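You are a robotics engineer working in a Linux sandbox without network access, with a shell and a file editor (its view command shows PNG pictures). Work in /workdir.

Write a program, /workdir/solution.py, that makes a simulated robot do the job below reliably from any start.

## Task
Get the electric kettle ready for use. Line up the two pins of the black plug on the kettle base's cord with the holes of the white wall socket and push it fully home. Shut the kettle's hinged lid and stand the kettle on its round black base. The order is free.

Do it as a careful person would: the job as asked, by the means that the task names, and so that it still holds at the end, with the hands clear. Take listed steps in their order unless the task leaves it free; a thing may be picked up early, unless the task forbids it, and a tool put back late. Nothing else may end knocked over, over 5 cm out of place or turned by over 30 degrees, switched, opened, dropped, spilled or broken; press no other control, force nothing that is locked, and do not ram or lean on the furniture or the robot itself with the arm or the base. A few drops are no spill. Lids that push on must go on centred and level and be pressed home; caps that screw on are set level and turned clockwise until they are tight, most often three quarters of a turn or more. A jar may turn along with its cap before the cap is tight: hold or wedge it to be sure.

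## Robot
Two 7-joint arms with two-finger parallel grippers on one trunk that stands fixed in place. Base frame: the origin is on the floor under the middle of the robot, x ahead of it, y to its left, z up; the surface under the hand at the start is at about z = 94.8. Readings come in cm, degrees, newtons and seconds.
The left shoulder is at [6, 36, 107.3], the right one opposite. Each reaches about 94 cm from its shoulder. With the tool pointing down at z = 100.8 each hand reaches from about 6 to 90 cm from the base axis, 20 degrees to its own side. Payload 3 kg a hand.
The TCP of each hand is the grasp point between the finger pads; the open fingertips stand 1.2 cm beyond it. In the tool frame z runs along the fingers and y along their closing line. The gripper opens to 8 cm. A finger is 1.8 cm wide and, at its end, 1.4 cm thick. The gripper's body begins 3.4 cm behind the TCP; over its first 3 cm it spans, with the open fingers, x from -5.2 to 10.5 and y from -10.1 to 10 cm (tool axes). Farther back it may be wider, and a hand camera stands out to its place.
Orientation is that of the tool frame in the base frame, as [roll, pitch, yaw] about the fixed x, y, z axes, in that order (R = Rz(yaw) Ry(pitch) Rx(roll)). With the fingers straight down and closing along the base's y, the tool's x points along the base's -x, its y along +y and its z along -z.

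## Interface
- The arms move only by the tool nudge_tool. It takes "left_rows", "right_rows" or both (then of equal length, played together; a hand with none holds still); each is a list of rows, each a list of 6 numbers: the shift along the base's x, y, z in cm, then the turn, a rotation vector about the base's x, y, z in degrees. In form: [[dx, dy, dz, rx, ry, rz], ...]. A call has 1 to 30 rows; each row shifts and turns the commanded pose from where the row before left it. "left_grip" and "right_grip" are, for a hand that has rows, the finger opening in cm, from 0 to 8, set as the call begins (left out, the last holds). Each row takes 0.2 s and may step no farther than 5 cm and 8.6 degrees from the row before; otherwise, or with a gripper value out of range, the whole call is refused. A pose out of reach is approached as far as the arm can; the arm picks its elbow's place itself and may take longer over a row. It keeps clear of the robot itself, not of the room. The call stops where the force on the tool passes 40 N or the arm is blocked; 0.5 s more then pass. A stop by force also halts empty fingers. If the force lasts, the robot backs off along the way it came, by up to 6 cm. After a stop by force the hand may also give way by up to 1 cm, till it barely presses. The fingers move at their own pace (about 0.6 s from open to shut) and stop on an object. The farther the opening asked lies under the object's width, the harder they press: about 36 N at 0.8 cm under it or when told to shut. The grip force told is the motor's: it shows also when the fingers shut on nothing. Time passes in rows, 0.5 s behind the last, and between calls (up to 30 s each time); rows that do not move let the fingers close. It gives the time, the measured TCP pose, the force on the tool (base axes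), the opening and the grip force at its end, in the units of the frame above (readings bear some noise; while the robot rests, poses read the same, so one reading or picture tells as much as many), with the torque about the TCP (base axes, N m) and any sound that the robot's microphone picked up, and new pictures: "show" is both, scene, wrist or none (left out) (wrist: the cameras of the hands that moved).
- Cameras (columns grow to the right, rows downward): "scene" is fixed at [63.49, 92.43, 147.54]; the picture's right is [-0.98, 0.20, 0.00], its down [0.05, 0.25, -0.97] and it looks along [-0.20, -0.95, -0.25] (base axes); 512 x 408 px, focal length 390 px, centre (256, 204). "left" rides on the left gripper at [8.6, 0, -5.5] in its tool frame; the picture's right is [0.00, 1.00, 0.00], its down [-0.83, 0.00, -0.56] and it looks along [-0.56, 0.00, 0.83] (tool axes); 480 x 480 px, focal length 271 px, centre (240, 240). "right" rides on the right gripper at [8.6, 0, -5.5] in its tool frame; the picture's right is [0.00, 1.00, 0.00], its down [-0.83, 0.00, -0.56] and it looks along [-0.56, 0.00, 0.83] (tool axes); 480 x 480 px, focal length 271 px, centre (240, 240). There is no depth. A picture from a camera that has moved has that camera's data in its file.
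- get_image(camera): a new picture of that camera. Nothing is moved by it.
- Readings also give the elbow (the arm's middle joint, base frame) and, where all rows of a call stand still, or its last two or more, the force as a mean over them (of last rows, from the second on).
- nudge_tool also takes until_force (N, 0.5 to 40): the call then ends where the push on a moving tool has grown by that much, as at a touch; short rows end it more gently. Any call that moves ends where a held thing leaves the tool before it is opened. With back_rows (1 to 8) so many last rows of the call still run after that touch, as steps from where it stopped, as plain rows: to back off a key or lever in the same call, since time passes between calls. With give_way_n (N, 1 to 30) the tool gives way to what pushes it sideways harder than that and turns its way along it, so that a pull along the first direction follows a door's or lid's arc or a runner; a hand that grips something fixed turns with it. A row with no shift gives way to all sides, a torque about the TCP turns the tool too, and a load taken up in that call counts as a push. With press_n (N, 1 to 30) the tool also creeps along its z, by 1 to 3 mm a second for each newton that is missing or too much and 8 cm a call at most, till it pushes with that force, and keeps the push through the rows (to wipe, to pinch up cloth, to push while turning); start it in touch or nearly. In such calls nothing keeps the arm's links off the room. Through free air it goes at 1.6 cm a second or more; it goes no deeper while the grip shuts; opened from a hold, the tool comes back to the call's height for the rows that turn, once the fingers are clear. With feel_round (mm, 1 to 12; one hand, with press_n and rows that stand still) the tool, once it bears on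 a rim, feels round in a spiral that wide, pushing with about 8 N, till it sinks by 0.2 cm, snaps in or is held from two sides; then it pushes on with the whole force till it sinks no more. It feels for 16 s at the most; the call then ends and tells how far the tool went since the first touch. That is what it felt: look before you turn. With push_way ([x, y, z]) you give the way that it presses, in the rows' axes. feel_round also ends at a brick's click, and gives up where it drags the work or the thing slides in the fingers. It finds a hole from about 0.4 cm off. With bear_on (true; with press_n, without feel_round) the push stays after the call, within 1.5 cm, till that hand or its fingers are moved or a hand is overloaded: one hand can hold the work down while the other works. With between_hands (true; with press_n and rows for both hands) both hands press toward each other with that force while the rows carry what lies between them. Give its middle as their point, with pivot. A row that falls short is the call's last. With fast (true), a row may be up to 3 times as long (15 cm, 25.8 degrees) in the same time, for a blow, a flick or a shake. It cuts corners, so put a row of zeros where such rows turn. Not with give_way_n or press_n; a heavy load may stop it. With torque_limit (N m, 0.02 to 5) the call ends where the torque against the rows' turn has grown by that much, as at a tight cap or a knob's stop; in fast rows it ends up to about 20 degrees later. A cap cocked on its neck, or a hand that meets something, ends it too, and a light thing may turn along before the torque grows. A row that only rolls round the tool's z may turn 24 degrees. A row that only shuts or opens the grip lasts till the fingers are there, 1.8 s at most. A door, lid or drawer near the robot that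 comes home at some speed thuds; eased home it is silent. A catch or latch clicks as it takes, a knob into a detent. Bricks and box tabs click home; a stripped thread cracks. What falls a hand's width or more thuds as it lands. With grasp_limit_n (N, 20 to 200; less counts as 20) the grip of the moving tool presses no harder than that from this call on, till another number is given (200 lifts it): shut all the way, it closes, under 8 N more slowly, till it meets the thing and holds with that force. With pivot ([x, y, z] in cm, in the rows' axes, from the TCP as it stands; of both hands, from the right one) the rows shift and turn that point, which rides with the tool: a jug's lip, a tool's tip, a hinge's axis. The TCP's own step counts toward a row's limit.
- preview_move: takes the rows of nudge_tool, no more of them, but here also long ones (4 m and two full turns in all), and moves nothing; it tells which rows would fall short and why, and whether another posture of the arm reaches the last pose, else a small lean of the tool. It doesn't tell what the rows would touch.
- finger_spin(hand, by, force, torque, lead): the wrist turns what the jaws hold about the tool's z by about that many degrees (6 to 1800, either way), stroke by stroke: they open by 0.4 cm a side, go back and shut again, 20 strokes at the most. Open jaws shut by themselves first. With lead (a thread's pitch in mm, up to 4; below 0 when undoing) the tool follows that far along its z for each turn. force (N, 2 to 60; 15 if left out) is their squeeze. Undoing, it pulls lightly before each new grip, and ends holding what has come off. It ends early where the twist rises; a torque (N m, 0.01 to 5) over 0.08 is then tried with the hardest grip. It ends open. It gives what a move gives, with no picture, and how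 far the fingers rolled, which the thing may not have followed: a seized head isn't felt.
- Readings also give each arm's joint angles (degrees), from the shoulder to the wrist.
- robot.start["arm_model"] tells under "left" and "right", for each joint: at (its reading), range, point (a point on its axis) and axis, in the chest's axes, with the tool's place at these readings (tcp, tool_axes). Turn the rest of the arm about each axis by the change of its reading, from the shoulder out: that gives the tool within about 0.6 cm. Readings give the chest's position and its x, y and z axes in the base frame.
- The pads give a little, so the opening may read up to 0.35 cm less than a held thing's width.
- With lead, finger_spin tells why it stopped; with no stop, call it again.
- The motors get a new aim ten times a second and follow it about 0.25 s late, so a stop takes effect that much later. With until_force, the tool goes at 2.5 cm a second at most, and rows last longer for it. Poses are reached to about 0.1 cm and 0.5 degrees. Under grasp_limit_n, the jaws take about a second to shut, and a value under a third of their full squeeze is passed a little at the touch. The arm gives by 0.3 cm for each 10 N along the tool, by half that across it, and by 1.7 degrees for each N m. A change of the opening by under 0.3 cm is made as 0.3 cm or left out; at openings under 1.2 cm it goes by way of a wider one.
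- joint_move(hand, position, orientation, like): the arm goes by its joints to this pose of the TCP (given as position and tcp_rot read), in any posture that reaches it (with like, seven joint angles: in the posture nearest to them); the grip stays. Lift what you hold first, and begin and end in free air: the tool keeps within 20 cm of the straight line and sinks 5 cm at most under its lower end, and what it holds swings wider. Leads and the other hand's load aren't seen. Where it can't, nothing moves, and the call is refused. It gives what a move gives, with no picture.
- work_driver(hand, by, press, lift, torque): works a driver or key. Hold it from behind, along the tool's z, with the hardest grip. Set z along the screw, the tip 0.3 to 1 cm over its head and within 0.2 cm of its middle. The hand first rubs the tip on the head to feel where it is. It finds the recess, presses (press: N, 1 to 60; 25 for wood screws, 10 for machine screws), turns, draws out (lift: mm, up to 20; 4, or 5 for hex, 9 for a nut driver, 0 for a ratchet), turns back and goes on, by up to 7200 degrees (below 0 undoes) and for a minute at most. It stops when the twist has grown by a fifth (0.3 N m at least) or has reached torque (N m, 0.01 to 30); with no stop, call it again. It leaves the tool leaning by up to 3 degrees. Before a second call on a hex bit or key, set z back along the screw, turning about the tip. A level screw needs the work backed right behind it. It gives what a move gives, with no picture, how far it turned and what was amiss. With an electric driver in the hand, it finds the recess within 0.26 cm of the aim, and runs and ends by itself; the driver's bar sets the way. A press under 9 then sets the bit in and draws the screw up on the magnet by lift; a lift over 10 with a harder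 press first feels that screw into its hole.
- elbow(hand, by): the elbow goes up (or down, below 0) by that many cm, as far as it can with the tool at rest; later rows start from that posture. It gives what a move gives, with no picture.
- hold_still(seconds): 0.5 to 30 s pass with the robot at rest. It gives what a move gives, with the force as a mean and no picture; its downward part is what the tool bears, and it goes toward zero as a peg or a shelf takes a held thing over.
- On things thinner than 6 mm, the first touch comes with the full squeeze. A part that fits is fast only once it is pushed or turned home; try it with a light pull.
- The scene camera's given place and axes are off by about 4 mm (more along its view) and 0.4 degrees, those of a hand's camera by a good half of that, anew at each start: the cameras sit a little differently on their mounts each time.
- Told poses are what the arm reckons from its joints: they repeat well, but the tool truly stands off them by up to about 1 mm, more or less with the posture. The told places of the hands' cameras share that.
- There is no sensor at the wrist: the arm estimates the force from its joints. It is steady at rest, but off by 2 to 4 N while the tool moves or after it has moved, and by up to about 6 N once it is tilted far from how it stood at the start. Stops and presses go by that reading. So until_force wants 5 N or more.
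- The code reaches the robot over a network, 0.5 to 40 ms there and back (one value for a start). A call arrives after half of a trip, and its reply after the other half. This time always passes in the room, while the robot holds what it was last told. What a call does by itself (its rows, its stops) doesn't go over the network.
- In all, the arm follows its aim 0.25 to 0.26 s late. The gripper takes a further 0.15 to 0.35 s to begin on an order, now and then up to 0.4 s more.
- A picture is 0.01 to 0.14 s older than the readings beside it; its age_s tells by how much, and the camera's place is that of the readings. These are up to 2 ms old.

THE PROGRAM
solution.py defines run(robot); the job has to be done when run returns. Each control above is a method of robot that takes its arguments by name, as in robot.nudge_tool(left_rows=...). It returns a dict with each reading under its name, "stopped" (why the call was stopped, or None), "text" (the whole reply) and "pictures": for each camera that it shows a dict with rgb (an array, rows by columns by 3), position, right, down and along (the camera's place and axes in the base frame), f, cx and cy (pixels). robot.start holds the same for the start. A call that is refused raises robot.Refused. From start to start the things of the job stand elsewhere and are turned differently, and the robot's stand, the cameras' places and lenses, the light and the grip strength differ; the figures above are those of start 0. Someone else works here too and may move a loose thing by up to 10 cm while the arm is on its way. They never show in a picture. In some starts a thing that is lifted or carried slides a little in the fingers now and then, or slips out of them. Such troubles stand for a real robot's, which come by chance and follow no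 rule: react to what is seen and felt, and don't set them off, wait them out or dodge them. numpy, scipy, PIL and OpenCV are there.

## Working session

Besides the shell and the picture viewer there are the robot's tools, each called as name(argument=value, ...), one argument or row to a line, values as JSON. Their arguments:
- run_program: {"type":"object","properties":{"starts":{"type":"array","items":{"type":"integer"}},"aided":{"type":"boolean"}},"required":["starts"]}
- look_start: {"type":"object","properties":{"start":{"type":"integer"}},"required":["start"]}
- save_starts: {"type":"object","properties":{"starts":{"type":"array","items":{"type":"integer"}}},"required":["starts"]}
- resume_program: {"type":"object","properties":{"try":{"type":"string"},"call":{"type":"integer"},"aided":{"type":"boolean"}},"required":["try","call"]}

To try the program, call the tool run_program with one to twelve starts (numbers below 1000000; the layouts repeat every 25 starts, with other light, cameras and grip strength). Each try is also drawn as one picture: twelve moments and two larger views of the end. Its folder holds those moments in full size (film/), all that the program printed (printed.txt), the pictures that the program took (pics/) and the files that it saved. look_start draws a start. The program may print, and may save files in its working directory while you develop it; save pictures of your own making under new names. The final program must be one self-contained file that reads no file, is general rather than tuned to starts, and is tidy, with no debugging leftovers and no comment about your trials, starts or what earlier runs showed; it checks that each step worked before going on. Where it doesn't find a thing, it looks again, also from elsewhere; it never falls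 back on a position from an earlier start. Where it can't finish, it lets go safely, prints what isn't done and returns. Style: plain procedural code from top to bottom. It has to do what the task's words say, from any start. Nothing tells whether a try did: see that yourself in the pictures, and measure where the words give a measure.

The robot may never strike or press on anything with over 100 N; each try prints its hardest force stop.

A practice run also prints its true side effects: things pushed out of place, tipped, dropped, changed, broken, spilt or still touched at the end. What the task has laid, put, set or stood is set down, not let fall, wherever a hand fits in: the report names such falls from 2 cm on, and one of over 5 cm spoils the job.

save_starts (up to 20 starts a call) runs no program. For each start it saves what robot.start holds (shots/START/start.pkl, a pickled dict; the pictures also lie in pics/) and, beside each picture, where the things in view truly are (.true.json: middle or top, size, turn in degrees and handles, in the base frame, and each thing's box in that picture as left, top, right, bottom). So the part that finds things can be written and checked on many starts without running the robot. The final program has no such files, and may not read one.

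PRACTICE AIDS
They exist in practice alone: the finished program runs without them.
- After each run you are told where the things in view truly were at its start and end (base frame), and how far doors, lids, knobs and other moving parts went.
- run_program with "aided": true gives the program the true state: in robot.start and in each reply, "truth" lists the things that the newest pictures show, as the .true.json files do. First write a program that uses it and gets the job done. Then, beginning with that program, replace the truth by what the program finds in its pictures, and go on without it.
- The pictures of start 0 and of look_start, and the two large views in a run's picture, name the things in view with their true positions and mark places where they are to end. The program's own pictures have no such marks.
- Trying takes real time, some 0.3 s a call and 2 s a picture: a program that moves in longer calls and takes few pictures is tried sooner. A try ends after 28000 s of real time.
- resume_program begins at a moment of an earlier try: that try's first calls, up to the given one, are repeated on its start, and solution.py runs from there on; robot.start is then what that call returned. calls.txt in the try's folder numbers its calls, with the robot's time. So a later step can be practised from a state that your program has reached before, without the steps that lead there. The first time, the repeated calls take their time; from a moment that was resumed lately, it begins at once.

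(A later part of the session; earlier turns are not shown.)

run_program(
  starts=[1101,1102,1104,1105,1107,1109,1111,1113,1115,1116,1118,1119],
)

```text
start 1101: the program ran to its end; ended at 365 s after 229 calls; force stops 0; side effects: none; picture: runs/060_start1101/film.png
truly, at the start (base frame, cm): kettle plug middle [75.2, -21.3, 96.9], turned -63.0 degrees; wall socket middle [95.2, -21.5, 103.6], turned -90.0 degrees; kettle lid middle [33.6, 15.2, 120.4], turned to 81.8 degrees (shut 0.0, open 82.0); kettle middle [32.5, 13.3, 104.6], turned 59.0 degrees; kettle base top [83.8, -5.9, 96.5], turned -169.0 degrees; kettle switch middle [42.0, 10.3, 97.0], turned to 0.0 degrees (shut 0.0, open 14.0)
truly, at the end (base frame, cm): kettle plug middle [93.8, -21.5, 103.6], turned -90.0 degrees; wall socket middle [95.2, -21.5, 103.6], turned -90.0 degrees; kettle lid middle [86.1, -3.8, 116.3], turned to -0.0 degrees (shut 0.0, open 82.0); kettle middle [83.4, -4.2, 106.2], turned -171.0 degrees; light switch rocker middle [93.4, -47.0, 134.3], turned to 7.0 degrees (shut -7.0, open 7.0); teacup middle [102.0, -27.0, 113.1], turned -40.0 degrees; teacup middle [102.0, -14.5, 113.1], turned -50.0 degrees; kitchen scale middle [80.0, -35.0, 95.7], turned -90.0 degrees; kettle base cord middle [87.8, -18.8, 96.4]; dish cloth middle [58.2, -27.2, 94.9], its own corners [[47.8, -16.3, 95.1], [47.2, -37.0, 94.9], [68.1, -37.7, 94.9], [68.6, -17.0, 94.9]], 100% lying open; kitchen scale tare button middle [71.4, -40.5, 96.7], slid to -0.0 (shut 0.0, open 0.2); teacup middle [102.0, -2.0, 113.1], turned -60.0 degrees; breaded croquette middle [56.5, -3.0, 96.2]; kettle base middle [86.0, -3.7, 95.9], turned -143.0 degrees; breaded croquette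 middle [57.4, 2.4, 96.2]; steel pan middle [56.5, 5.0, 96.8], turned -90.0 degrees
truly, parts that move: kettle lid turns from 0 (shut) to 82 (open) degrees: 81.8 at the start, -0 to 81.8 on the way, -0 at the end; kettle switch turns from 0 (shut) to 14 (open) degrees: 0 at the start, 0 to 0 on the way, 0 at the end; soap pump slides from 0 (shut) to 14 (open) mm: -0 at the start, -0 to -0 on the way, -0 at the end; light switch rocker turns from -7 (shut) to 7 (open) degrees: 7 at the start, 7 to 7 on the way, 7 at the end; kitchen scale tare button slides from 0 (shut) to 2 (open) mm: -0 at the start, -0 to -0 on the way, -0 at the end

start 1102: the program ran to its end; ended at 377 s after 237 calls; force stops 0; side effects: none; picture: runs/060_start1102/film.png
truly, at the start (base frame, cm): kettle plug middle [77.5, -27.9, 96.9], turned 29.0 degrees; wall socket middle [100.2, -26.5, 103.6], turned -90.0 degrees; kettle lid middle [33.6, 11.0, 120.4], turned to 81.8 degrees (shut 0.0, open 82.0); kettle middle [34.9, 9.2, 104.6], turned 123.0 degrees; kettle base top [89.9, -13.6, 96.5], turned -169.0 degrees; kettle switch middle [41.6, 16.5, 97.0], turned to 0.0 degrees (shut 0.0, open 14.0); breaded croquette middle [60.7, 8.0, 96.2]
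truly, at the end (base frame, cm): kettle plug middle [98.7, -26.5, 103.6], turned -91.0 degrees; wall socket middle [100.2, -26.5, 103.6], turned -90.0 degrees; kettle lid middle [91.1, -12.0, 116.3], turned to -0.0 degrees (shut 0.0, open 82.0); kettle middle [88.3, -12.4, 106.2], turned -170.0 degrees; dish cloth middle [63.2, -32.2, 94.9], its own corners [[52.8, -21.4, 95.1], [52.2, -42.0, 94.9], [73.1, -42.7, 94.9], [73.6, -22.0, 94.9]], 100% lying open; kitchen scale middle [85.0, -40.0, 95.7], turned -90.0 degrees; light switch rocker middle [98.3, -52.0, 134.3], turned to 7.0 degrees (shut -7.0, open 7.0); kettle base cord middle [92.3, -23.8, 97.6]; teacup middle [107.0, -32.0, 113.1], turned -40.0 degrees; teacup middle [107.0, -19.5, 113.1], turned -50.0 degrees; breaded croquette middle [61.5, -8.0, 96.2]; kettle base middle [91.0, -11.7, 95.9], turned -150.0 degrees; kettle switch middle [84.3, -3.3, 98.6], turned to 0.0 degrees (shut 0.0, open 14.0); breaded croquette middle [62.4, -2.6, 96.2]; teacup middle [107.0, -7.0, 113.1], turned -60.0 degrees; steel pan middle [61.5, 0.0, 96.8], turned -90.0 degrees
truly, parts that move: kettle lid turns from 0 (shut) to 82 (open) degrees: 81.8 at the start, -0 to 81.8 on the way, -0 at the end; kettle switch turns from 0 (shut) to 14 (open) degrees: 0 at the start, 0 to 0 on the way, 0 at the end; kitchen scale tare button slides from 0 (shut) to 2 (open) mm: -0 at the start, -0 to -0 on the way, -0 at the end; light switch rocker turns from -7 (shut) to 7 (open) degrees: 7 at the start, 7 to 7 on the way, 7 at the end

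start 1104: the program ran to its end; ended at 440 s after 264 calls; force stops 0; side effects: none; picture: runs/060_start1104/film.png
truly, at the start (base frame, cm): kettle plug middle [70.0, -6.6, 96.9], turned -18.0 degrees; wall socket middle [95.2, -21.5, 103.6], turned -90.0 degrees; kettle lid middle [28.4, 4.8, 120.4], turned to 81.8 degrees (shut 0.0, open 82.0); kettle middle [28.1, 7.0, 104.6], turned -83.0 degrees; kettle base top [84.4, -4.6, 96.5], turned 178.0 degrees
truly, at the end (base frame, cm): kettle plug middle [93.7, -21.5, 103.6], turned -90.0 degrees; wall socket middle [95.2, -21.5, 103.6], turned -90.0 degrees; kettle lid middle [85.7, -10.4, 116.3], turned to -0.0 degrees (shut 0.0, open 82.0); kettle middle [83.0, -10.8, 106.2], turned -170.0 degrees; light switch rocker middle [93.4, -47.0, 134.3], turned to 7.0 degrees (shut -7.0, open 7.0); teacup middle [102.0, -27.0, 113.1], turned -40.0 degrees; teacup middle [102.0, -14.5, 113.1], turned -50.0 degrees; kitchen scale middle [80.0, -35.0, 95.7], turned -90.0 degrees; dish cloth middle [58.2, -27.2, 94.9], its own corners [[47.8, -16.3, 95.1], [47.2, -37.0, 94.9], [68.1, -37.7, 94.9], [68.6, -17.0, 94.9]], 100% lying open; kettle switch middle [78.9, -1.7, 98.6], turned to 0.0 degrees (shut 0.0, open 14.0); kitchen scale tare button middle [71.4, -40.5, 96.7], slid to -0.0 (shut 0.0, open 0.2); kettle base middle [86.0, -10.3, 95.9], turned -107.0 degrees; kettle base cord middle [92.6, -22.3, 96.6]; breaded croquette middle [56.5, -3.0, 96.2]; teacup middle [102.0, -2.0, 113.1], turned -60.0 degrees; breaded croquette middle [57.4, 2.4, 96.2]
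truly, parts that move: kettle lid turns from 0 (shut) to 82 (open) degrees: 81.8 at the start, -0 to 81.8 on the way, -0 at the end; kettle switch turns from 0 (shut) to 14 (open) degrees: 0 at the start, 0 to 0 on the way, 0 at the end; light switch rocker turns from -7 (shut) to 7 (open) degrees: 7 at the start, 7 to 7 on the way, 7 at the end; spray bottle trigger turns from 0 (shut) to 20 (open) degrees: -0 at the start, -0 to -0 on the way, -0 at the end; kitchen scale tare button slides from 0 (shut) to 2 (open) mm: -0 at the start, -0 to -0 on the way, -0 at the end; soap pump slides from 0 (shut) to 14 (open) mm: -0 at the start, -0 to -0 on the way, -0 at the end

start 1105: the program ran to its end; ended at 322 s after 189 calls; force stops 0; side effects: none; picture: runs/060_start1105/film.png
truly, at the start (base frame, cm): kettle plug middle [77.4, -16.7, 96.9], turned 13.0 degrees; wall socket middle [95.2, -16.5, 103.6], turned -90.0 degrees; kettle lid middle [50.0, -5.7, 114.7], turned to -0.0 degrees (shut 0.0, open 82.0); kettle middle [47.7, -7.2, 104.6], turned -149.0 degrees; kettle base top [85.9, -2.6, 96.5], turned -169.0 degrees
truly, at the end (base frame, cm): kettle plug middle [93.8, -16.5, 103.6], turned -90.0 degrees; wall socket middle [95.2, -16.5, 103.6], turned -90.0 degrees; kettle lid middle [84.8, -3.3, 116.3], turned to -0.0 degrees (shut 0.0, open 82.0); kettle middle [82.0, -3.7, 106.2], turned -170.0 degrees; light switch rocker middle [93.4, -42.0, 134.3], turned to 7.0 degrees (shut -7.0, open 7.0); teacup middle [102.0, -22.0, 113.1], turned -40.0 degrees; kitchen scale tare button middle [71.4, -35.5, 96.7], slid to -0.0 (shut 0.0, open 0.2); kitchen scale middle [80.0, -30.0, 95.7], turned -90.0 degrees;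 kettle base cord middle [86.5, -15.5, 97.0]; dish cloth middle [59.2, -20.2, 94.9], its own corners [[51.6, -7.3, 95.1], [46.1, -26.8, 94.9], [66.1, -32.7, 94.9], [71.7, -12.8, 94.9]], 100% lying open; teacup middle [102.0, -9.5, 113.1], turned -50.0 degrees; kettle base middle [84.9, -3.0, 95.9], turned -154.0 degrees; kettle switch middle [78.0, 5.4, 98.6], turned to 0.0 degrees (shut 0.0, open 14.0); teacup middle [102.0, 3.0, 113.1], turned -60.0 degrees; noodle bowl middle [56.5, 55.0, 98.7], turned -90.0 degrees; tumbler middle [113.0, -15.0, 114.6], turned -90.0 degrees
truly, parts that move: kettle lid turns from 0 (shut) to 82 (open) degrees: -0 at the start, -0 to -0 on the way, -0 at the end; kettle switch turns from 0 (shut) to 14 (open) degrees: 0 at the start, 0 to 0 on the way, 0 at the end; soap pump slides from 0 (shut) to 14 (open) mm: -0 at the start, -0 to -0 on the way, -0 at the end; kitchen scale tare button slides from 0 (shut) to 2 (open) mm: -0 at the start, -0 to -0 on the way, -0 at the end; light switch rocker turns from -7 (shut) to 7 (open) degrees: 7 at the start, 7 to 7 on the way, 7 at the end

start 1107: the program ran to its end; ended at 490 s after 302 calls; force stops 0; side effects: none; picture: runs/060_start1107/film.png
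truly, at the start (base frame, cm): kettle plug middle [78.2, -21.2, 96.9], turned 80.0 degrees; wall socket middle [95.2, -21.5, 103.6], turned -90.0 degrees; kettle lid middle [37.9, -1.3, 120.4], turned to 81.8 degrees (shut 0.0, open 82.0); kettle middle [38.0, -3.5, 104.6], turned 93.0 degrees; kettle base top [78.0, -5.2, 96.5], turned -90.0 degrees; breaded croquette middle [55.7, 13.0, 96.2]; breaded croquette middle [56.6, 7.7, 96.2]; kettle switch middle [47.6, -0.6, 97.0], turned to 0.0 degrees (shut 0.0, open 14.0); steel pan middle [56.5, 5.0, 96.8], turned -90.0 degrees
truly, at the end (base frame, cm): kettle plug middle [93.7, -21.5, 103.6], turned -90.0 degrees; wall socket middle [95.2, -21.5, 103.6], turned -90.0 degrees; kettle lid middle [78.6, -5.4, 116.3], turned to -0.0 degrees (shut 0.0, open 82.0); kettle middle [75.8, -5.8, 106.2], turned -170.0 degrees; kitchen scale tare button middle [71.4, -40.5, 96.7], slid to -0.0 (shut 0.0, open 0.2); dish cloth middle [58.2, -27.2, 94.9], its own corners [[47.8, -16.3, 95.1], [47.2, -37.0, 94.9], [68.1, -37.7, 94.9], [68.6, -17.0, 94.9]], 100% lying open; kitchen scale middle [80.0, -35.0, 95.7], turned -90.0 degrees; teacup middle [102.0, -27.0, 113.1], turned -40.0 degrees; kettle base cord middle [90.7, -16.1, 97.6]; teacup middle [102.0, -14.5, 113.1], turned -50.0 degrees; kettle base middle [78.8, -5.0, 95.9], turned -80.0 degrees; breaded croquette middle [56.5, -3.0, 96.2]; kettle switch middle [71.8, 3.3, 98.6], turned to 0.0 degrees (shut 0.0, open 14.0); breaded croquette middle [57.4, 2.4, 96.2]; teacup middle [102.0, -2.0, 113.1], turned -60.0 degrees; steel pan middle [56.5, 5.0, 96.8], turned -90.0 degrees
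truly, parts that move: kettle lid turns from 0 (shut) to 82 (open) degrees: 81.8 at the start, -0 to 81.8 on the way, -0 at the end; kettle switch turns from 0 (shut) to 14 (open) degrees: 0 at the start, 0 to 0 on the way, 0 at the end; soap pump slides from 0 (shut) to 14 (open) mm: -0 at the start, -0 to -0 on the way, -0 at the end; kitchen scale tare button slides from 0 (shut) to 2 (open) mm: -0 at the start, -0 to -0 on the way, -0 at the end

start 1109: the program ran to its end; ended at 361 s after 215 calls; force stops 0; side effects: none; picture: runs/060_start1109/film.png
truly, at the start (base frame, cm): kettle plug middle [76.9, -16.8, 96.8], turned -43.0 degrees; wall socket middle [95.2, -16.5, 103.6], turned -90.0 degrees; kettle lid middle [35.2, 12.9, 114.7], turned to -0.0 degrees (shut 0.0, open 82.0); kettle middle [34.8, 15.7, 104.6], turned 101.0 degrees; kettle base top [85.9, -1.9, 96.5], turned -169.0 degrees; kettle switch middle [43.8, 19.9, 97.0], turned to 0.0 degrees (shut 0.0, open 14.0); breaded croquette middle [55.7, 18.0, 96.2]; breaded croquette middle [56.6, 12.7, 96.2]
truly, at the end (base frame, cm): kettle plug middle [93.7, -16.5, 103.6], turned -91.0 degrees; wall socket middle [95.2, -16.5, 103.6], turned -90.0 degrees; kettle lid middle [85.9, -1.8, 116.3], turned to -0.0 degrees (shut 0.0, open 82.0); kettle middle [83.1, -2.3, 106.2], turned -170.0 degrees; kitchen scale tare button middle [71.4, -35.5, 96.7], slid to -0.0 (shut 0.0, open 0.2); kitchen scale middle [80.0, -30.0, 95.7], turned -90.0 degrees; dish cloth middle [58.2, -22.2, 94.9], its own corners [[47.8, -11.3, 95.1], [47.2, -32.0, 94.9], [68.1, -32.7, 94.9], [68.6, -12.0, 94.9]], 100% lying open; kettle base cord middle [87.1, -15.5, 97.0]; teacup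 middle [102.0, -22.0, 113.1], turned -40.0 degrees; teacup middle [102.0, -9.5, 113.1], turned -50.0 degrees; kettle base middle [86.0, -1.8, 95.9], turned -149.0 degrees; breaded croquette middle [56.5, 2.0, 96.2]; kettle switch middle [79.0, 6.8, 98.6], turned to 0.0 degrees (shut 0.0, open 14.0); noodle bowl middle [56.5, 55.0, 98.7], turned -90.0 degrees; teacup middle [102.0, 3.0, 113.1], turned -60.0 degrees; breaded croquette middle [57.4, 7.4, 96.2]
truly, parts that move: kettle lid turns from 0 (shut) to 82 (open) degrees: -0 at the start, -0 to -0 on the way, -0 at the end; kettle switch turns from 0 (shut) to 14 (open) degrees: 0 at the start, 0 to 0 on the way, 0 at the end; soap pump slides from 0 (shut) to 14 (open) mm: -0 at the start, -0 to -0 on the way, -0 at the end; kitchen scale tare button slides from 0 (shut) to 2 (open) mm: -0 at the start, -0 to -0 on the way, -0 at the end

start 1111: the program ran to its end; ended at 316 s after 199 calls; force stops 0; side effects: none; picture: runs/060_start1111/film.png
truly, at the start (base frame, cm): kettle plug middle [78.4, -21.3, 96.8], turned -33.0 degrees; wall socket middle [95.2, -21.5, 103.6], turned -90.0 degrees; kettle lid middle [26.2, -21.4, 120.4], turned to 81.8 degrees (shut 0.0, open 82.0); kettle middle [26.3, -19.2, 104.6], turned -93.0 degrees; kettle base top [85.6, -6.3, 96.5], turned -168.0 degrees
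truly, at the end (base frame, cm): kettle plug middle [93.8, -21.5, 103.6], turned -90.0 degrees; wall socket middle [95.2, -21.5, 103.6], turned -90.0 degrees; kettle lid middle [85.7, -5.0, 116.3], turned to -0.0 degrees (shut 0.0, open 82.0); kettle middle [82.9, -5.4, 106.2], turned -170.0 degrees; dish cloth middle [58.2, -27.2, 94.9], its own corners [[47.8, -16.4, 95.1], [47.2, -37.0, 94.9], [68.1, -37.7, 94.9], [68.6, -17.0, 94.9]], 100% lying open; kitchen scale middle [80.0, -35.0, 95.7], turned -90.0 degrees; light switch rocker middle [93.3, -47.0, 134.3], turned to 7.0 degrees (shut -7.0, open 7.0); kettle base cord middle [87.4, -19.1, 96.5]; teacup middle [102.0, -27.0, 113.1], turned -40.0 degrees; teacup middle [102.0, -14.5, 113.1], turned -50.0 degrees; breaded croquette middle [56.5, -3.0, 96.2]; kettle base middle [86.0, -4.6, 95.9], turned -148.0 degrees; kettle switch middle [78.9, 3.7, 98.6], turned to 0.0 degrees (shut 0.0, open 14.0); breaded croquette middle [57.4, 2.4, 96.2]; teacup middle [102.0, -2.0, 113.1], turned -60.0 degrees; steel pan middle [56.5, 5.0, 96.8], turned -90.0 degrees
truly, parts that move: kettle lid turns from 0 (shut) to 82 (open) degrees: 81.8 at the start, -0 to 81.8 on the way, -0 at the end; kettle switch turns from 0 (shut) to 14 (open) degrees: 0 at the start, 0 to 0 on the way, 0 at the end; soap pump slides from 0 (shut) to 14 (open) mm: -0 at the start, -0 to -0 on the way, -0 at the end; light switch rocker turns from -7 (shut) to 7 (open) degrees: 7 at the start, 7 to 7 on the way, 7 at the end; kitchen scale tare button slides from 0 (shut) to 2 (open) mm: -0 at the start, -0 to -0 on the way, -0 at the end

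start 1113: the program ran to its end; ended at 389 s after 236 calls; force stops 0; side effects: none; picture: runs/060_start1113/film.png
truly, at the start (base frame, cm): kettle plug middle [63.2, -12.7, 96.9], turned 120.0 degrees; wall socket middle [95.2, -21.5, 103.6], turned -90.0 degrees; kettle lid middle [32.6, 9.5, 120.4], turned to 81.8 degrees (shut 0.0, open 82.0); kettle middle [30.5, 10.2, 104.6], turned -20.0 degrees; kettle base top [84.7, -7.4, 96.5], turned 146.0 degrees
truly, at the end (base frame, cm): kettle plug middle [93.8, -21.5, 103.6], turned -89.0 degrees; wall socket middle [95.2, -21.5, 103.6], turned -90.0 degrees; kettle lid middle [85.7, -8.7, 116.3], turned to -0.0 degrees (shut 0.0, open 82.0); kettle middle [82.9, -9.1, 106.2], turned -170.0 degrees; teacup middle [102.0, -27.0, 113.1], turned -40.0 degrees; teacup middle [102.0, -14.5, 113.1], turned -50.0 degrees; kettle base cord middle [88.9, -20.4, 97.3]; kitchen scale middle [80.0, -35.0, 95.7], turned -90.0 degrees; dish cloth middle [58.2, -27.2, 94.9], its own corners [[47.8, -16.3, 95.1], [47.2, -37.0, 94.9], [68.1, -37.7, 94.9], [68.6, -17.0, 94.9]], 100% lying open; kitchen scale tare button middle [71.4, -40.5, 96.7], slid to -0.0 (shut 0.0, open 0.2); kettle switch middle [78.9, -0.1, 98.6], turned to 0.0 degrees (shut 0.0, open 14.0); kettle base middle [86.0, -8.6, 95.9], turned -141.0 degrees; breaded croquette middle [56.5, -3.0, 96.2]; teacup middle [102.0, -2.0, 113.1], turned -60.0 degrees; breaded croquette middle [57.4, 2.4, 96.2]; steel pan middle [56.5, 5.0, 96.8], turned -90.0 degrees
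truly, parts that move: kettle lid turns from 0 (shut) to 82 (open) degrees: 81.8 at the start, -0 to 81.8 on the way, -0 at the end; kettle switch turns from 0 (shut) to 14 (open) degrees: 0 at the start, 0 to 0 on the way, 0 at the end; kitchen scale tare button slides from 0 (shut) to 2 (open) mm: -0 at the start, -0 to -0 on the way, -0 at the end; soap pump slides from 0 (shut) to 14 (open) mm: -0 at the start, -0 to -0 on the way, -0 at the end

start 1115: the program ran to its end; ended at 429 s after 270 calls; force stops 0; side effects: none; picture: runs/060_start1115/film.png
truly, at the start (base frame, cm): kettle plug middle [74.6, -22.3, 96.9], turned -86.0 degrees; wall socket middle [95.2, -21.5, 103.6], turned -90.0 degrees; kettle lid middle [32.0, 9.0, 120.4], turned to 81.8 degrees (shut 0.0, open 82.0); kettle middle [32.1, 6.8, 104.6], turned 93.0 degrees; kettle base top [82.7, -5.8, 96.5], turned -169.0 degrees; kettle switch middle [41.7, 9.7, 97.0], turned to 0.0 degrees (shut 0.0, open 14.0); breaded croquette middle [55.7, 13.0, 96.2]; breaded croquette middle [56.6, 7.6, 96.2]
truly, at the end (base frame, cm): kettle plug middle [93.8, -21.5, 103.6], turned -90.0 degrees; wall socket middle [95.2, -21.5, 103.6], turned -90.0 degrees; kettle lid middle [85.8, -3.3, 116.3], turned to -0.0 degrees (shut 0.0, open 82.0); kettle middle [83.0, -3.7, 106.2], turned -170.0 degrees; teacup middle [102.0, -27.0, 113.1], turned -40.0 degrees; teacup middle [102.0, -14.5, 113.1], turned -50.0 degrees; kitchen scale middle [80.0, -35.0, 95.7], turned -90.0 degrees; dish cloth middle [58.2, -27.2, 94.9], its own corners [[47.8, -16.4, 95.1], [47.2, -37.0, 94.9], [68.1, -37.7, 94.9], [68.6, -17.0, 94.9]], 100% lying open; kettle base cord middle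 [88.3, -18.5, 96.2]; kitchen scale tare button middle [71.4, -40.5, 96.7], slid to -0.0 (shut 0.0, open 0.2); breaded croquette middle [56.5, -3.0, 96.2]; teacup middle [102.0, -2.0, 113.1], turned -60.0 degrees; kettle base middle [86.0, -2.9, 95.9], turned -137.0 degrees; kettle switch middle [79.0, 5.4, 98.6], turned to 0.0 degrees (shut 0.0, open 14.0); breaded croquette middle [57.4, 2.4, 96.2]; steel pan middle [56.5, 5.0, 96.8], turned -90.0 degrees
truly, parts that move: kettle lid turns from 0 (shut) to 82 (open) degrees: 81.8 at the start, -0 to 81.8 on the way, -0 at the end; kettle switch turns from 0 (shut) to 14 (open) degrees: 0 at the start, 0 to 0 on the way, 0 at the end; spray bottle trigger turns from 0 (shut) to 20 (open) degrees: -0 at the start, -0 to -0 on the way, -0 at the end; kitchen scale tare button slides from 0 (shut) to 2 (open) mm: -0 at the start, -0 to -0 on the way, -0 at the end; soap pump slides from 0 (shut) to 14 (open) mm: -0 at the start, -0 to -0 on the way, -0 at the end

start 1116: the program ran to its end; ended at 326 s after 192 calls; force stops 0; side effects: none; picture: runs/060_start1116/film.png
truly, at the start (base frame, cm): kettle plug middle [79.2, -11.6, 96.9], turned 87.0 degrees; wall socket middle [95.2, -11.5, 103.6], turned -90.0 degrees; kettle lid middle [34.3, 1.6, 120.4], turned to 81.8 degrees (shut 0.0, open 82.0); kettle middle [32.1, 1.4, 104.6], turned 3.0 degrees; kettle base top [81.5, 4.3, 96.5], turned -95.0 degrees
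truly, at the end (base frame, cm): kettle plug middle [93.8, -11.5, 103.6], turned -90.0 degrees; wall socket middle [95.2, -11.5, 103.6], turned -90.0 degrees; kettle lid middle [81.4, 5.9, 116.3], turned to -0.0 degrees (shut 0.0, open 82.0); kettle middle [78.6, 5.4, 106.2], turned -170.0 degrees; kitchen scale tare button middle [71.4, -30.5, 96.7], slid to -0.0 (shut 0.0, open 0.2); dish cloth middle [58.2, -17.2, 94.9], its own corners [[47.8, -6.4, 95.1], [47.2, -27.0, 94.9], [68.1, -27.7, 94.9], [68.6, -7.0, 94.9]], 100% lying open; kitchen scale middle [80.0, -25.0, 95.7], turned -90.0 degrees; teacup middle [102.0, -17.0, 113.1], turned -40.0 degrees; kettle base cord middle [91.9, -6.0, 97.6]; teacup middle [102.0, -4.5, 113.1], turned -50.0 degrees; breaded croquette middle [56.5, 7.0, 96.2]; kettle base middle [81.7, 6.2, 95.9], turned -88.0 degrees; kettle switch middle [74.5, 14.5, 98.6], turned to 0.0 degrees (shut 0.0, open 14.0); breaded croquette middle [57.4, 12.4, 96.2]; noodle bowl middle [56.5, 60.0, 98.7], turned -90.0 degrees; teacup middle [102.0, 8.0, 113.1], turned -60.0 degrees
truly, parts that move: kettle lid turns from 0 (shut) to 82 (open) degrees: 81.8 at the start, -0 to 81.8 on the way, -0 at the end; kettle switch turns from 0 (shut) to 14 (open) degrees: 0 at the start, 0 to 0 on the way, 0 at the end; soap pump slides from 0 (shut) to 14 (open) mm: -0 at the start, -0 to -0 on the way, -0 at the end; kitchen scale tare button slides from 0 (shut) to 2 (open) mm: -0 at the start, -0 to -0 on the way, -0 at the end

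start 1118: the program ran to its end; ended at 322 s after 193 calls; force stops 0; side effects: none; picture: runs/060_start1118/film.png
truly, at the start (base frame, cm): kettle plug middle [80.0, -20.9, 96.9], turned -171.0 degrees; wall socket middle [95.2, -21.5, 103.6], turned -90.0 degrees; kettle lid middle [33.5, 4.6, 120.4], turned to 81.8 degrees (shut 0.0, open 82.0); kettle middle [33.7, 6.8, 104.6], turned -95.0 degrees; kettle base top [78.0, -5.2, 96.5], turned -90.0 degrees; breaded croquette middle [55.7, 13.0, 96.2]; breaded croquette middle [56.6, 7.7, 96.2]; steel pan middle [56.5, 5.0, 96.8], turned -90.0 degrees; breaded croquette middle [57.4, 2.4, 96.2]; breaded croquette middle [56.5, -3.0, 96.2]; side plate middle [56.5, 30.0, 95.8], turned -90.0 degrees
truly, at the end (base frame, cm): kettle plug middle [93.8, -21.5, 103.6], turned -90.0 degrees; wall socket middle [95.2, -21.5, 103.6], turned -90.0 degrees; kettle lid middle [79.8, -8.5, 116.3], turned to -0.0 degrees (shut 0.0, open 82.0); kettle middle [77.0, -8.9, 106.2], turned -170.0 degrees; dish cloth middle [58.2, -27.2, 94.9], its own corners [[47.8, -16.3, 95.1], [47.2, -37.0, 94.9], [68.1, -37.7, 94.9], [68.6, -17.0, 94.9]], 100% lying open; kitchen scale middle [80.0, -35.0, 95.7], turned -90.0 degrees; teacup middle [102.0, -27.0, 113.1], turned -40.0 degrees; kettle base cord middle [90.5, -17.3, 98.1]; kettle base middle [79.9, -8.0, 95.9], turned -72.0 degrees; teacup middle [102.0, -14.5, 113.1], turned -50.0 degrees; kettle switch middle [73.0, 0.2, 98.6], turned to 0.0 degrees (shut 0.0, open 14.0); breaded croquette middle [56.5, -3.0, 96.2]; breaded croquette middle [57.4, 2.4, 96.2]; teacup middle [102.0, -2.0, 113.1], turned -60.0 degrees; steel pan middle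 [56.5, 5.0, 96.8], turned -90.0 degrees
truly, parts that move: kettle lid turns from 0 (shut) to 82 (open) degrees: 81.8 at the start, -0 to 81.8 on the way, -0 at the end; kettle switch turns from 0 (shut) to 14 (open) degrees: 0 at the start, 0 to 0 on the way, 0 at the end; soap pump slides from 0 (shut) to 14 (open) mm: -0 at the start, -0 to -0 on the way, -0 at the end; kitchen scale tare button slides from 0 (shut) to 2 (open) mm: -0 at the start, -0 to -0 on the way, -0 at the end

start 1119: the program ran to its end; ended at 477 s after 301 calls; force stops 0; side effects: none; picture: runs/060_start1119/film.png
truly, at the start (base frame, cm): kettle plug middle [78.0, -28.1, 96.8], turned 43.0 degrees; wall socket middle [100.2, -26.5, 103.6], turned -90.0 degrees; kettle lid middle [35.0, 12.3, 120.4], turned to 81.8 degrees (shut 0.0, open 82.0); kettle middle [36.0, 10.3, 104.6], turned 115.0 degrees; kettle base top [85.1, -10.6, 96.5], turned -94.0 degrees; kettle switch middle [43.7, 16.6, 97.0], turned to 0.0 degrees (shut 0.0, open 14.0); breaded croquette middle [60.7, 8.0, 96.2]
truly, at the end (base frame, cm): kettle plug middle [98.7, -26.5, 103.6], turned -90.0 degrees; wall socket middle [100.2, -26.5, 103.6], turned -90.0 degrees; kettle lid middle [85.7, -9.3, 116.3], turned to -0.0 degrees (shut 0.0, open 82.0); kettle middle [83.0, -9.7, 106.2], turned -171.0 degrees; kitchen scale tare button middle [76.4, -45.5, 96.7], slid to -0.0 (shut 0.0, open 0.2); dish cloth middle [63.2, -32.2, 94.9], its own corners [[52.8, -21.3, 95.1], [52.2, -42.0, 94.9], [73.1, -42.7, 94.9], [73.6, -22.0, 94.9]], 100% lying open; kitchen scale middle [85.0, -40.0, 95.7], turned -90.0 degrees; teacup middle [107.0, -32.0, 113.1], turned -40.0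 degrees; kettle base cord middle [96.4, -22.2, 96.9]; teacup middle [107.0, -19.5, 113.1], turned -50.0 degrees; breaded croquette middle [61.5, -8.0, 96.2]; kettle base middle [85.8, -9.2, 95.9], turned -79.0 degrees; kettle switch middle [79.0, -0.6, 98.6], turned to 0.0 degrees (shut 0.0, open 14.0); breaded croquette middle [62.4, -2.6, 96.2]; teacup middle [107.0, -7.0, 113.1], turned -60.0 degrees; steel pan middle [61.5, 0.0, 96.8], turned -90.0 degrees
truly, parts that move: kettle lid turns from 0 (shut) to 82 (open) degrees: 81.8 at the start, -0 to 81.8 on the way, -0 at the end; kettle switch turns from 0 (shut) to 14 (open) degrees: 0 at the start, 0 to 0 on the way, 0 at the end; kitchen scale tare button slides from 0 (shut) to 2 (open) mm: -0 at the start, -0 to -0 on the way, -0 at the end
```

```bash
cd /workdir && cat runs/060_*/printed.txt | wc -c; for s in 1101 1102 1104 1105 1107 1109 1111 1113 1115 1116 1118 1119; do echo "== $s"; ls runs/060_start$s/pics | grep png | sed 's/_right.png/r/;s/_left.png/l/;s/_scene.png/s/' | tr '\n' ' '; echo; done; cat > /tmp/m.py <<'E'
from PIL import Image, ImageDraw
import glob
ds=sorted(glob.glob('runs/057_*'))+sorted(glob.glob('runs/060_*'))
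S=270
im=Image.new('RGB',(6*S,4*S))
for i,d in enumerate(ds):
    f=sorted(glob.glob(d+'/pics/*.png'))[-1]
    p=Image.open(f).convert('RGB').resize((S,S))
    ImageDraw.Draw(p).text((4,4),d[-4:],fill=(255,255,0))
    im.paste(p,((i%6)*S,(i//6)*S))
im.save('/tmp/ends060.png')
E
python /tmp/m.py
```

```text
0
== 1101
000l 000r 000s 007l 010l 014r 018r 023l 035l 039l 043r 047r 051r 053r 056r 060r 064r 067r 069r 072r 074r 077r 079r 082r 087r 107r 110r 112r 114r 131r 133r 135r 138r 140r 142r 147r 149r 154l 157l 161l 184l 187l 193r 196r 199r 205r 208r 211r 215r 218r 221r 224r 227r 231r 234r 237r 240r 243r 247r 248r 254r 257r 261r 263r 265r 267r 
== 1102
000l 000r 000s 005l 008l 013r 016r 022l 033l 037l 042r 045r 049r 051r 054r 058r 062r 064r 067r 069r 072r 074r 077r 079r 083r 109r 112r 114r 116r 134r 136r 140r 142r 145r 148r 151r 154r 159l 161l 165l 194l 197l 202r 205r 209r 214r 217r 220r 224r 227r 230r 233r 236r 240r 243r 246r 249r 252r 256r 257r 263r 266r 269r 271r 273r 275r 
== 1104
000l 000r 000s 006l 010l 014r 018r 025l 037l 040l 045r 049r 054r 056r 059r 063r 067r 069r 072r 074r 077r 079r 083r 085r 091r 111r 114r 116r 118r 135r 138r 141r 143r 146r 148r 153r 156r 160l 164l 170r 179r 182r 184r 188r 190r 196l 199l 205r 210r 211r 220r 222r 224r 229r 232r 236l 240l 246r 252r 255r 258r 261r 264r 267r 271r 274r 277r 280r 283r 286r 287r 294r 297r 299r 301r 304r 306r 
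== 1105
000l 000r 000s 007l 011l 017r 021r 028l 042r 044r 047r 051r 055r 058r 060r 063r 065r 068r 070r 073r 077r 107r 109r 115r 117r 134r 137r 139r 142r 144r 147r 150r 154r 160l 163l 169r 175r 178r 181r 184r 188r 191r 194r 197r 200r 204r 205r 212r 215r 217r 219r 222r 225r 
== 1107
000l 000r 000s 006l 009l 014r 018r 023l 035l 038l 043r 047r 050r 052r 055r 058r 064r 067r 069r 072r 074r 077r 079r 082r 085r 111r 113r 115r 118r 134r 136r 140r 142r 144r 146r 150r 153r 158l 160l 168r 174r 177r 180r 184r 187r 190r 193r 196r 200r 203r 206r 209r 213r 216r 217r 220r 223r 227r 230r 233r 236r 239r 243r 246r 249r 258r 261r 264r 268r 271r 275l 277l 283r 288r 292r 295r 298r 301r 304r 307r 310r 313r 317r 320r 323r 326r 327r 334r 336r 338r 340r 342r 344r 
== 1109
000l 000r 000s 006l 009l 014r 017r 024l 037r 039r 042r 044r 049r 052r 055r 058r 060r 063r 067r 069r 073r 094r 096r 099r 101r 116r 118r 120r 123r 125r 127r 131r 134r 139l 141l 145l 171l 174l 180r 183r 187r 193r 196r 199r 202r 205r 209r 212r 215r 218r 221r 225r 228r 231r 232r 239r 242r 244r 246r 248r 251r 
== 1111
000l 000r 000s 008l 011l 016r 020r 026r 037r 041r 050l 052l 059r 062r 064r 067r 071r 075r 077r 080r 082r 085r 088r 091r 097r 118r 120r 122r 125r 142r 144r 148r 150r 152r 155r 159r 162r 167l 169l 175r 181r 184r 187r 190r 194r 197r 200r 203r 206r 210r 213r 215r 222r 225r 228r 230r 233r 235r 
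== 1113
000l 000r 000s 007l 011l 017r 020r 026l 037l 041l 047r 051r 054r 056r 059r 062r 067r 070r 073r 076r 078r 081r 084r 087r 091r 115r 117r 119r 122r 137r 139r 141r 144r 146r 148r 153r 156r 161l 164l 169r 174r 177r 180r 181r 188r 190r 192r 196r 200r 204l 207l 213r 218r 222r 225r 228r 231r 234r 238r 241r 244r 247r 250r 253r 256r 262r 265r 268r 270r 272r 274r 
== 1115
000l 000r 000s 006l 009l 014r 018r 024l 035l 039l 044r 048r 052r 054r 057r 061r 065r 068r 070r 073r 075r 078r 080r 083r 087r 107r 109r 112r 114r 132r 134r 136r 138r 141r 143r 147r 150r 154l 157l 160l 189l 192l 198r 201r 205r 210r 213r 214r 222r 224r 227r 231r 234r 239l 242l 248r 254r 257r 260r 263r 267r 270r 273r 276r 279r 282r 286r 289r 292r 293r 299r 303r 305r 307r 309r 311r 
== 1116
000l 000r 000s 008l 011l 017r 020r 026l 037l 041l 045r 049r 053r 055r 058r 062r 066r 069r 071r 074r 076r 079r 081r 084r 087r 113r 115r 118r 120r 135r 138r 141r 143r 146r 148r 153r 156r 160l 164l 170r 175r 179r 182r 185r 188r 192r 195r 198r 201r 205r 208r 210r 217r 220r 222r 224r 227r 229r 
== 1118
000l 000r 000s 006l 010l 015r 019r 026l 038l 041l 047r 051r 055r 057r 060r 064r 068r 071r 073r 076r 078r 081r 083r 086r 090r 110r 112r 115r 117r 133r 136r 139r 141r 144r 146r 149r 152r 156l 159l 166r 171r 175r 178r 181r 184r 187r 191r 194r 197r 200r 204r 207r 209r 216r 219r 222r 224r 227r 229r 
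== 1119
000l 000r 000s 006l 009l 014r 017r 023l 034l 038l 043r 046r 050r 052r 055r 059r 063r 066r 068r 071r 073r 076r 078r 081r 085r 097r 116r 118r 121r 123r 125r 129r 132r 134r 139r 166r 168r 171r 173r 207r 209r 212r 214r 218r 220r 223r 226r 231l 233l 236l 265l 268l 273r 276r 279r 285r 288r 291r 294r 297r 300r 303r 307r 310r 313r 316r 319r 322r 324r 332r 335r 337r 339r 341r 343r 
```

View /tmp/ends060.png

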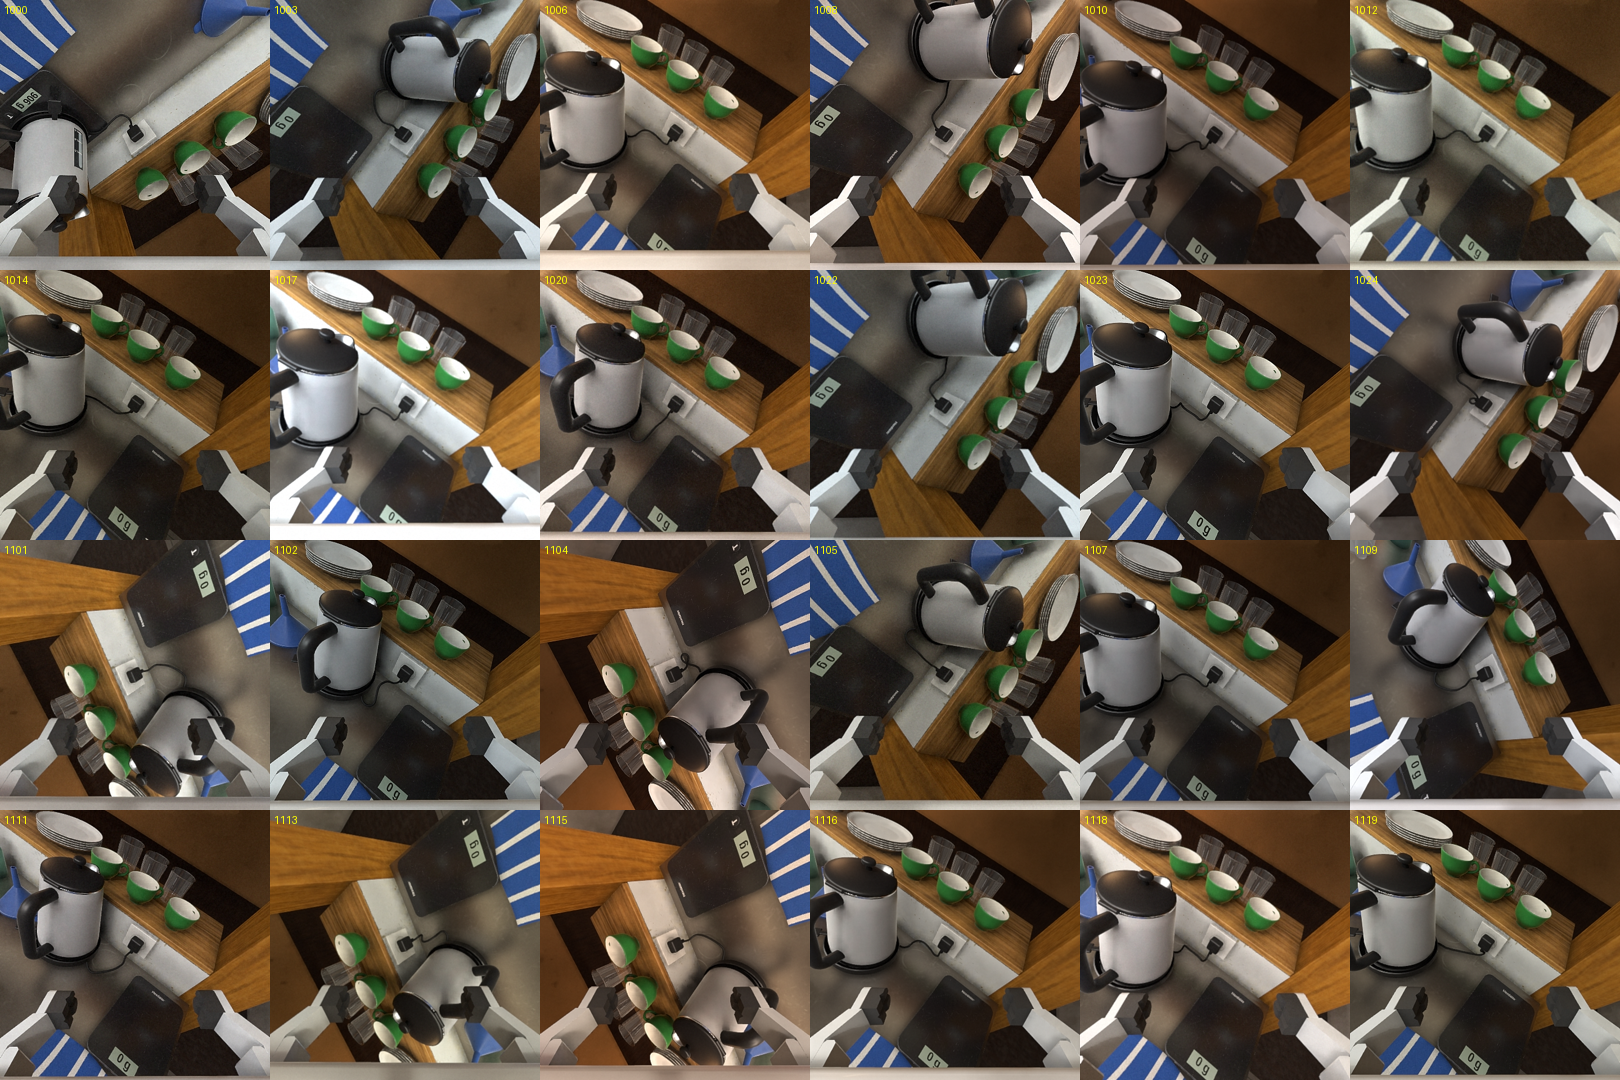

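run_program(
  starts=[1121],
)

```text
start 1121: the simulator could not run this start; take another
```

```bash
cd /workdir && cat > /tmp/m.py <<'E'
from PIL import Image, ImageDraw
items=[(1104,'170_right'),(1104,'210_right'),(1107,'213_right'),(1107,'216_right'),(1107,'217_right'),(1107,'249_right'),
(1113,'177_right'),(1113,'180_right'),(1115,'210_right'),(1115,'213_right'),(1119,'097_right'),(1119,'139_right'),
(1006,'166_left'),(1008,'160_left'),(1010,'168_right'),(1017,'164_right'),(1014,'249_right'),(1020,'258_right')]
S=270
im=Image.new('RGB',(6*S,3*S))
for i,(s,n) in enumerate(items):
    b='057' if s<1100 else '060'
    p=Image.open(f'runs/{b}_start{s}/pics/{n}.png').convert('RGB').resize((S,S))
    ImageDraw.Draw(p).text((4,4),f'{s} {n}',fill=(255,255,0))
    im.paste(p,((i%6)*S,(i//6)*S))
im.save('/tmp/mont060.png')
E
python /tmp/m.py; md5sum solution.py old/final_e.py runs/060_start1119/solution.py; grep -n -i "open(\|truth\|print(\|import " solution.py
```

```text
f243b9514076136fdfa620dccfe27467  solution.py
f243b9514076136fdfa620dccfe27467  old/final_e.py
f243b9514076136fdfa620dccfe27467  runs/060_start1119/solution.py
6:import contextlib
7:import warnings
9:import cv2
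10:import numpy as np
11:from numpy.linalg import norm
12:from scipy import ndimage
13:from scipy.spatial.distance import cdist
14:from scipy.spatial.transform import Rotation as Rot
1364:            print("Not done: %s (%s)." % (aim, reason))
```

View /tmp/mont060.png

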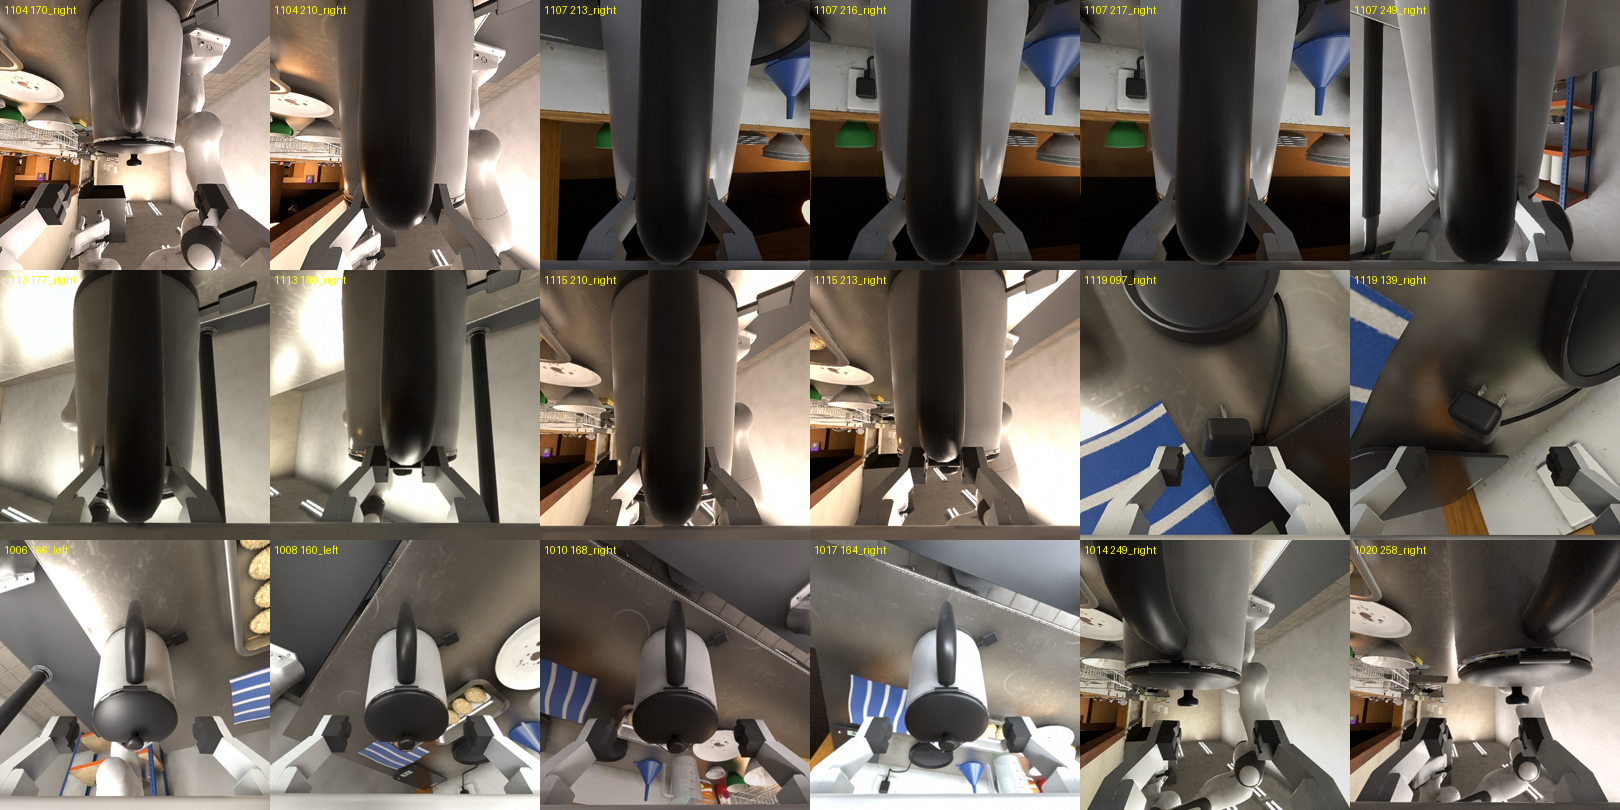

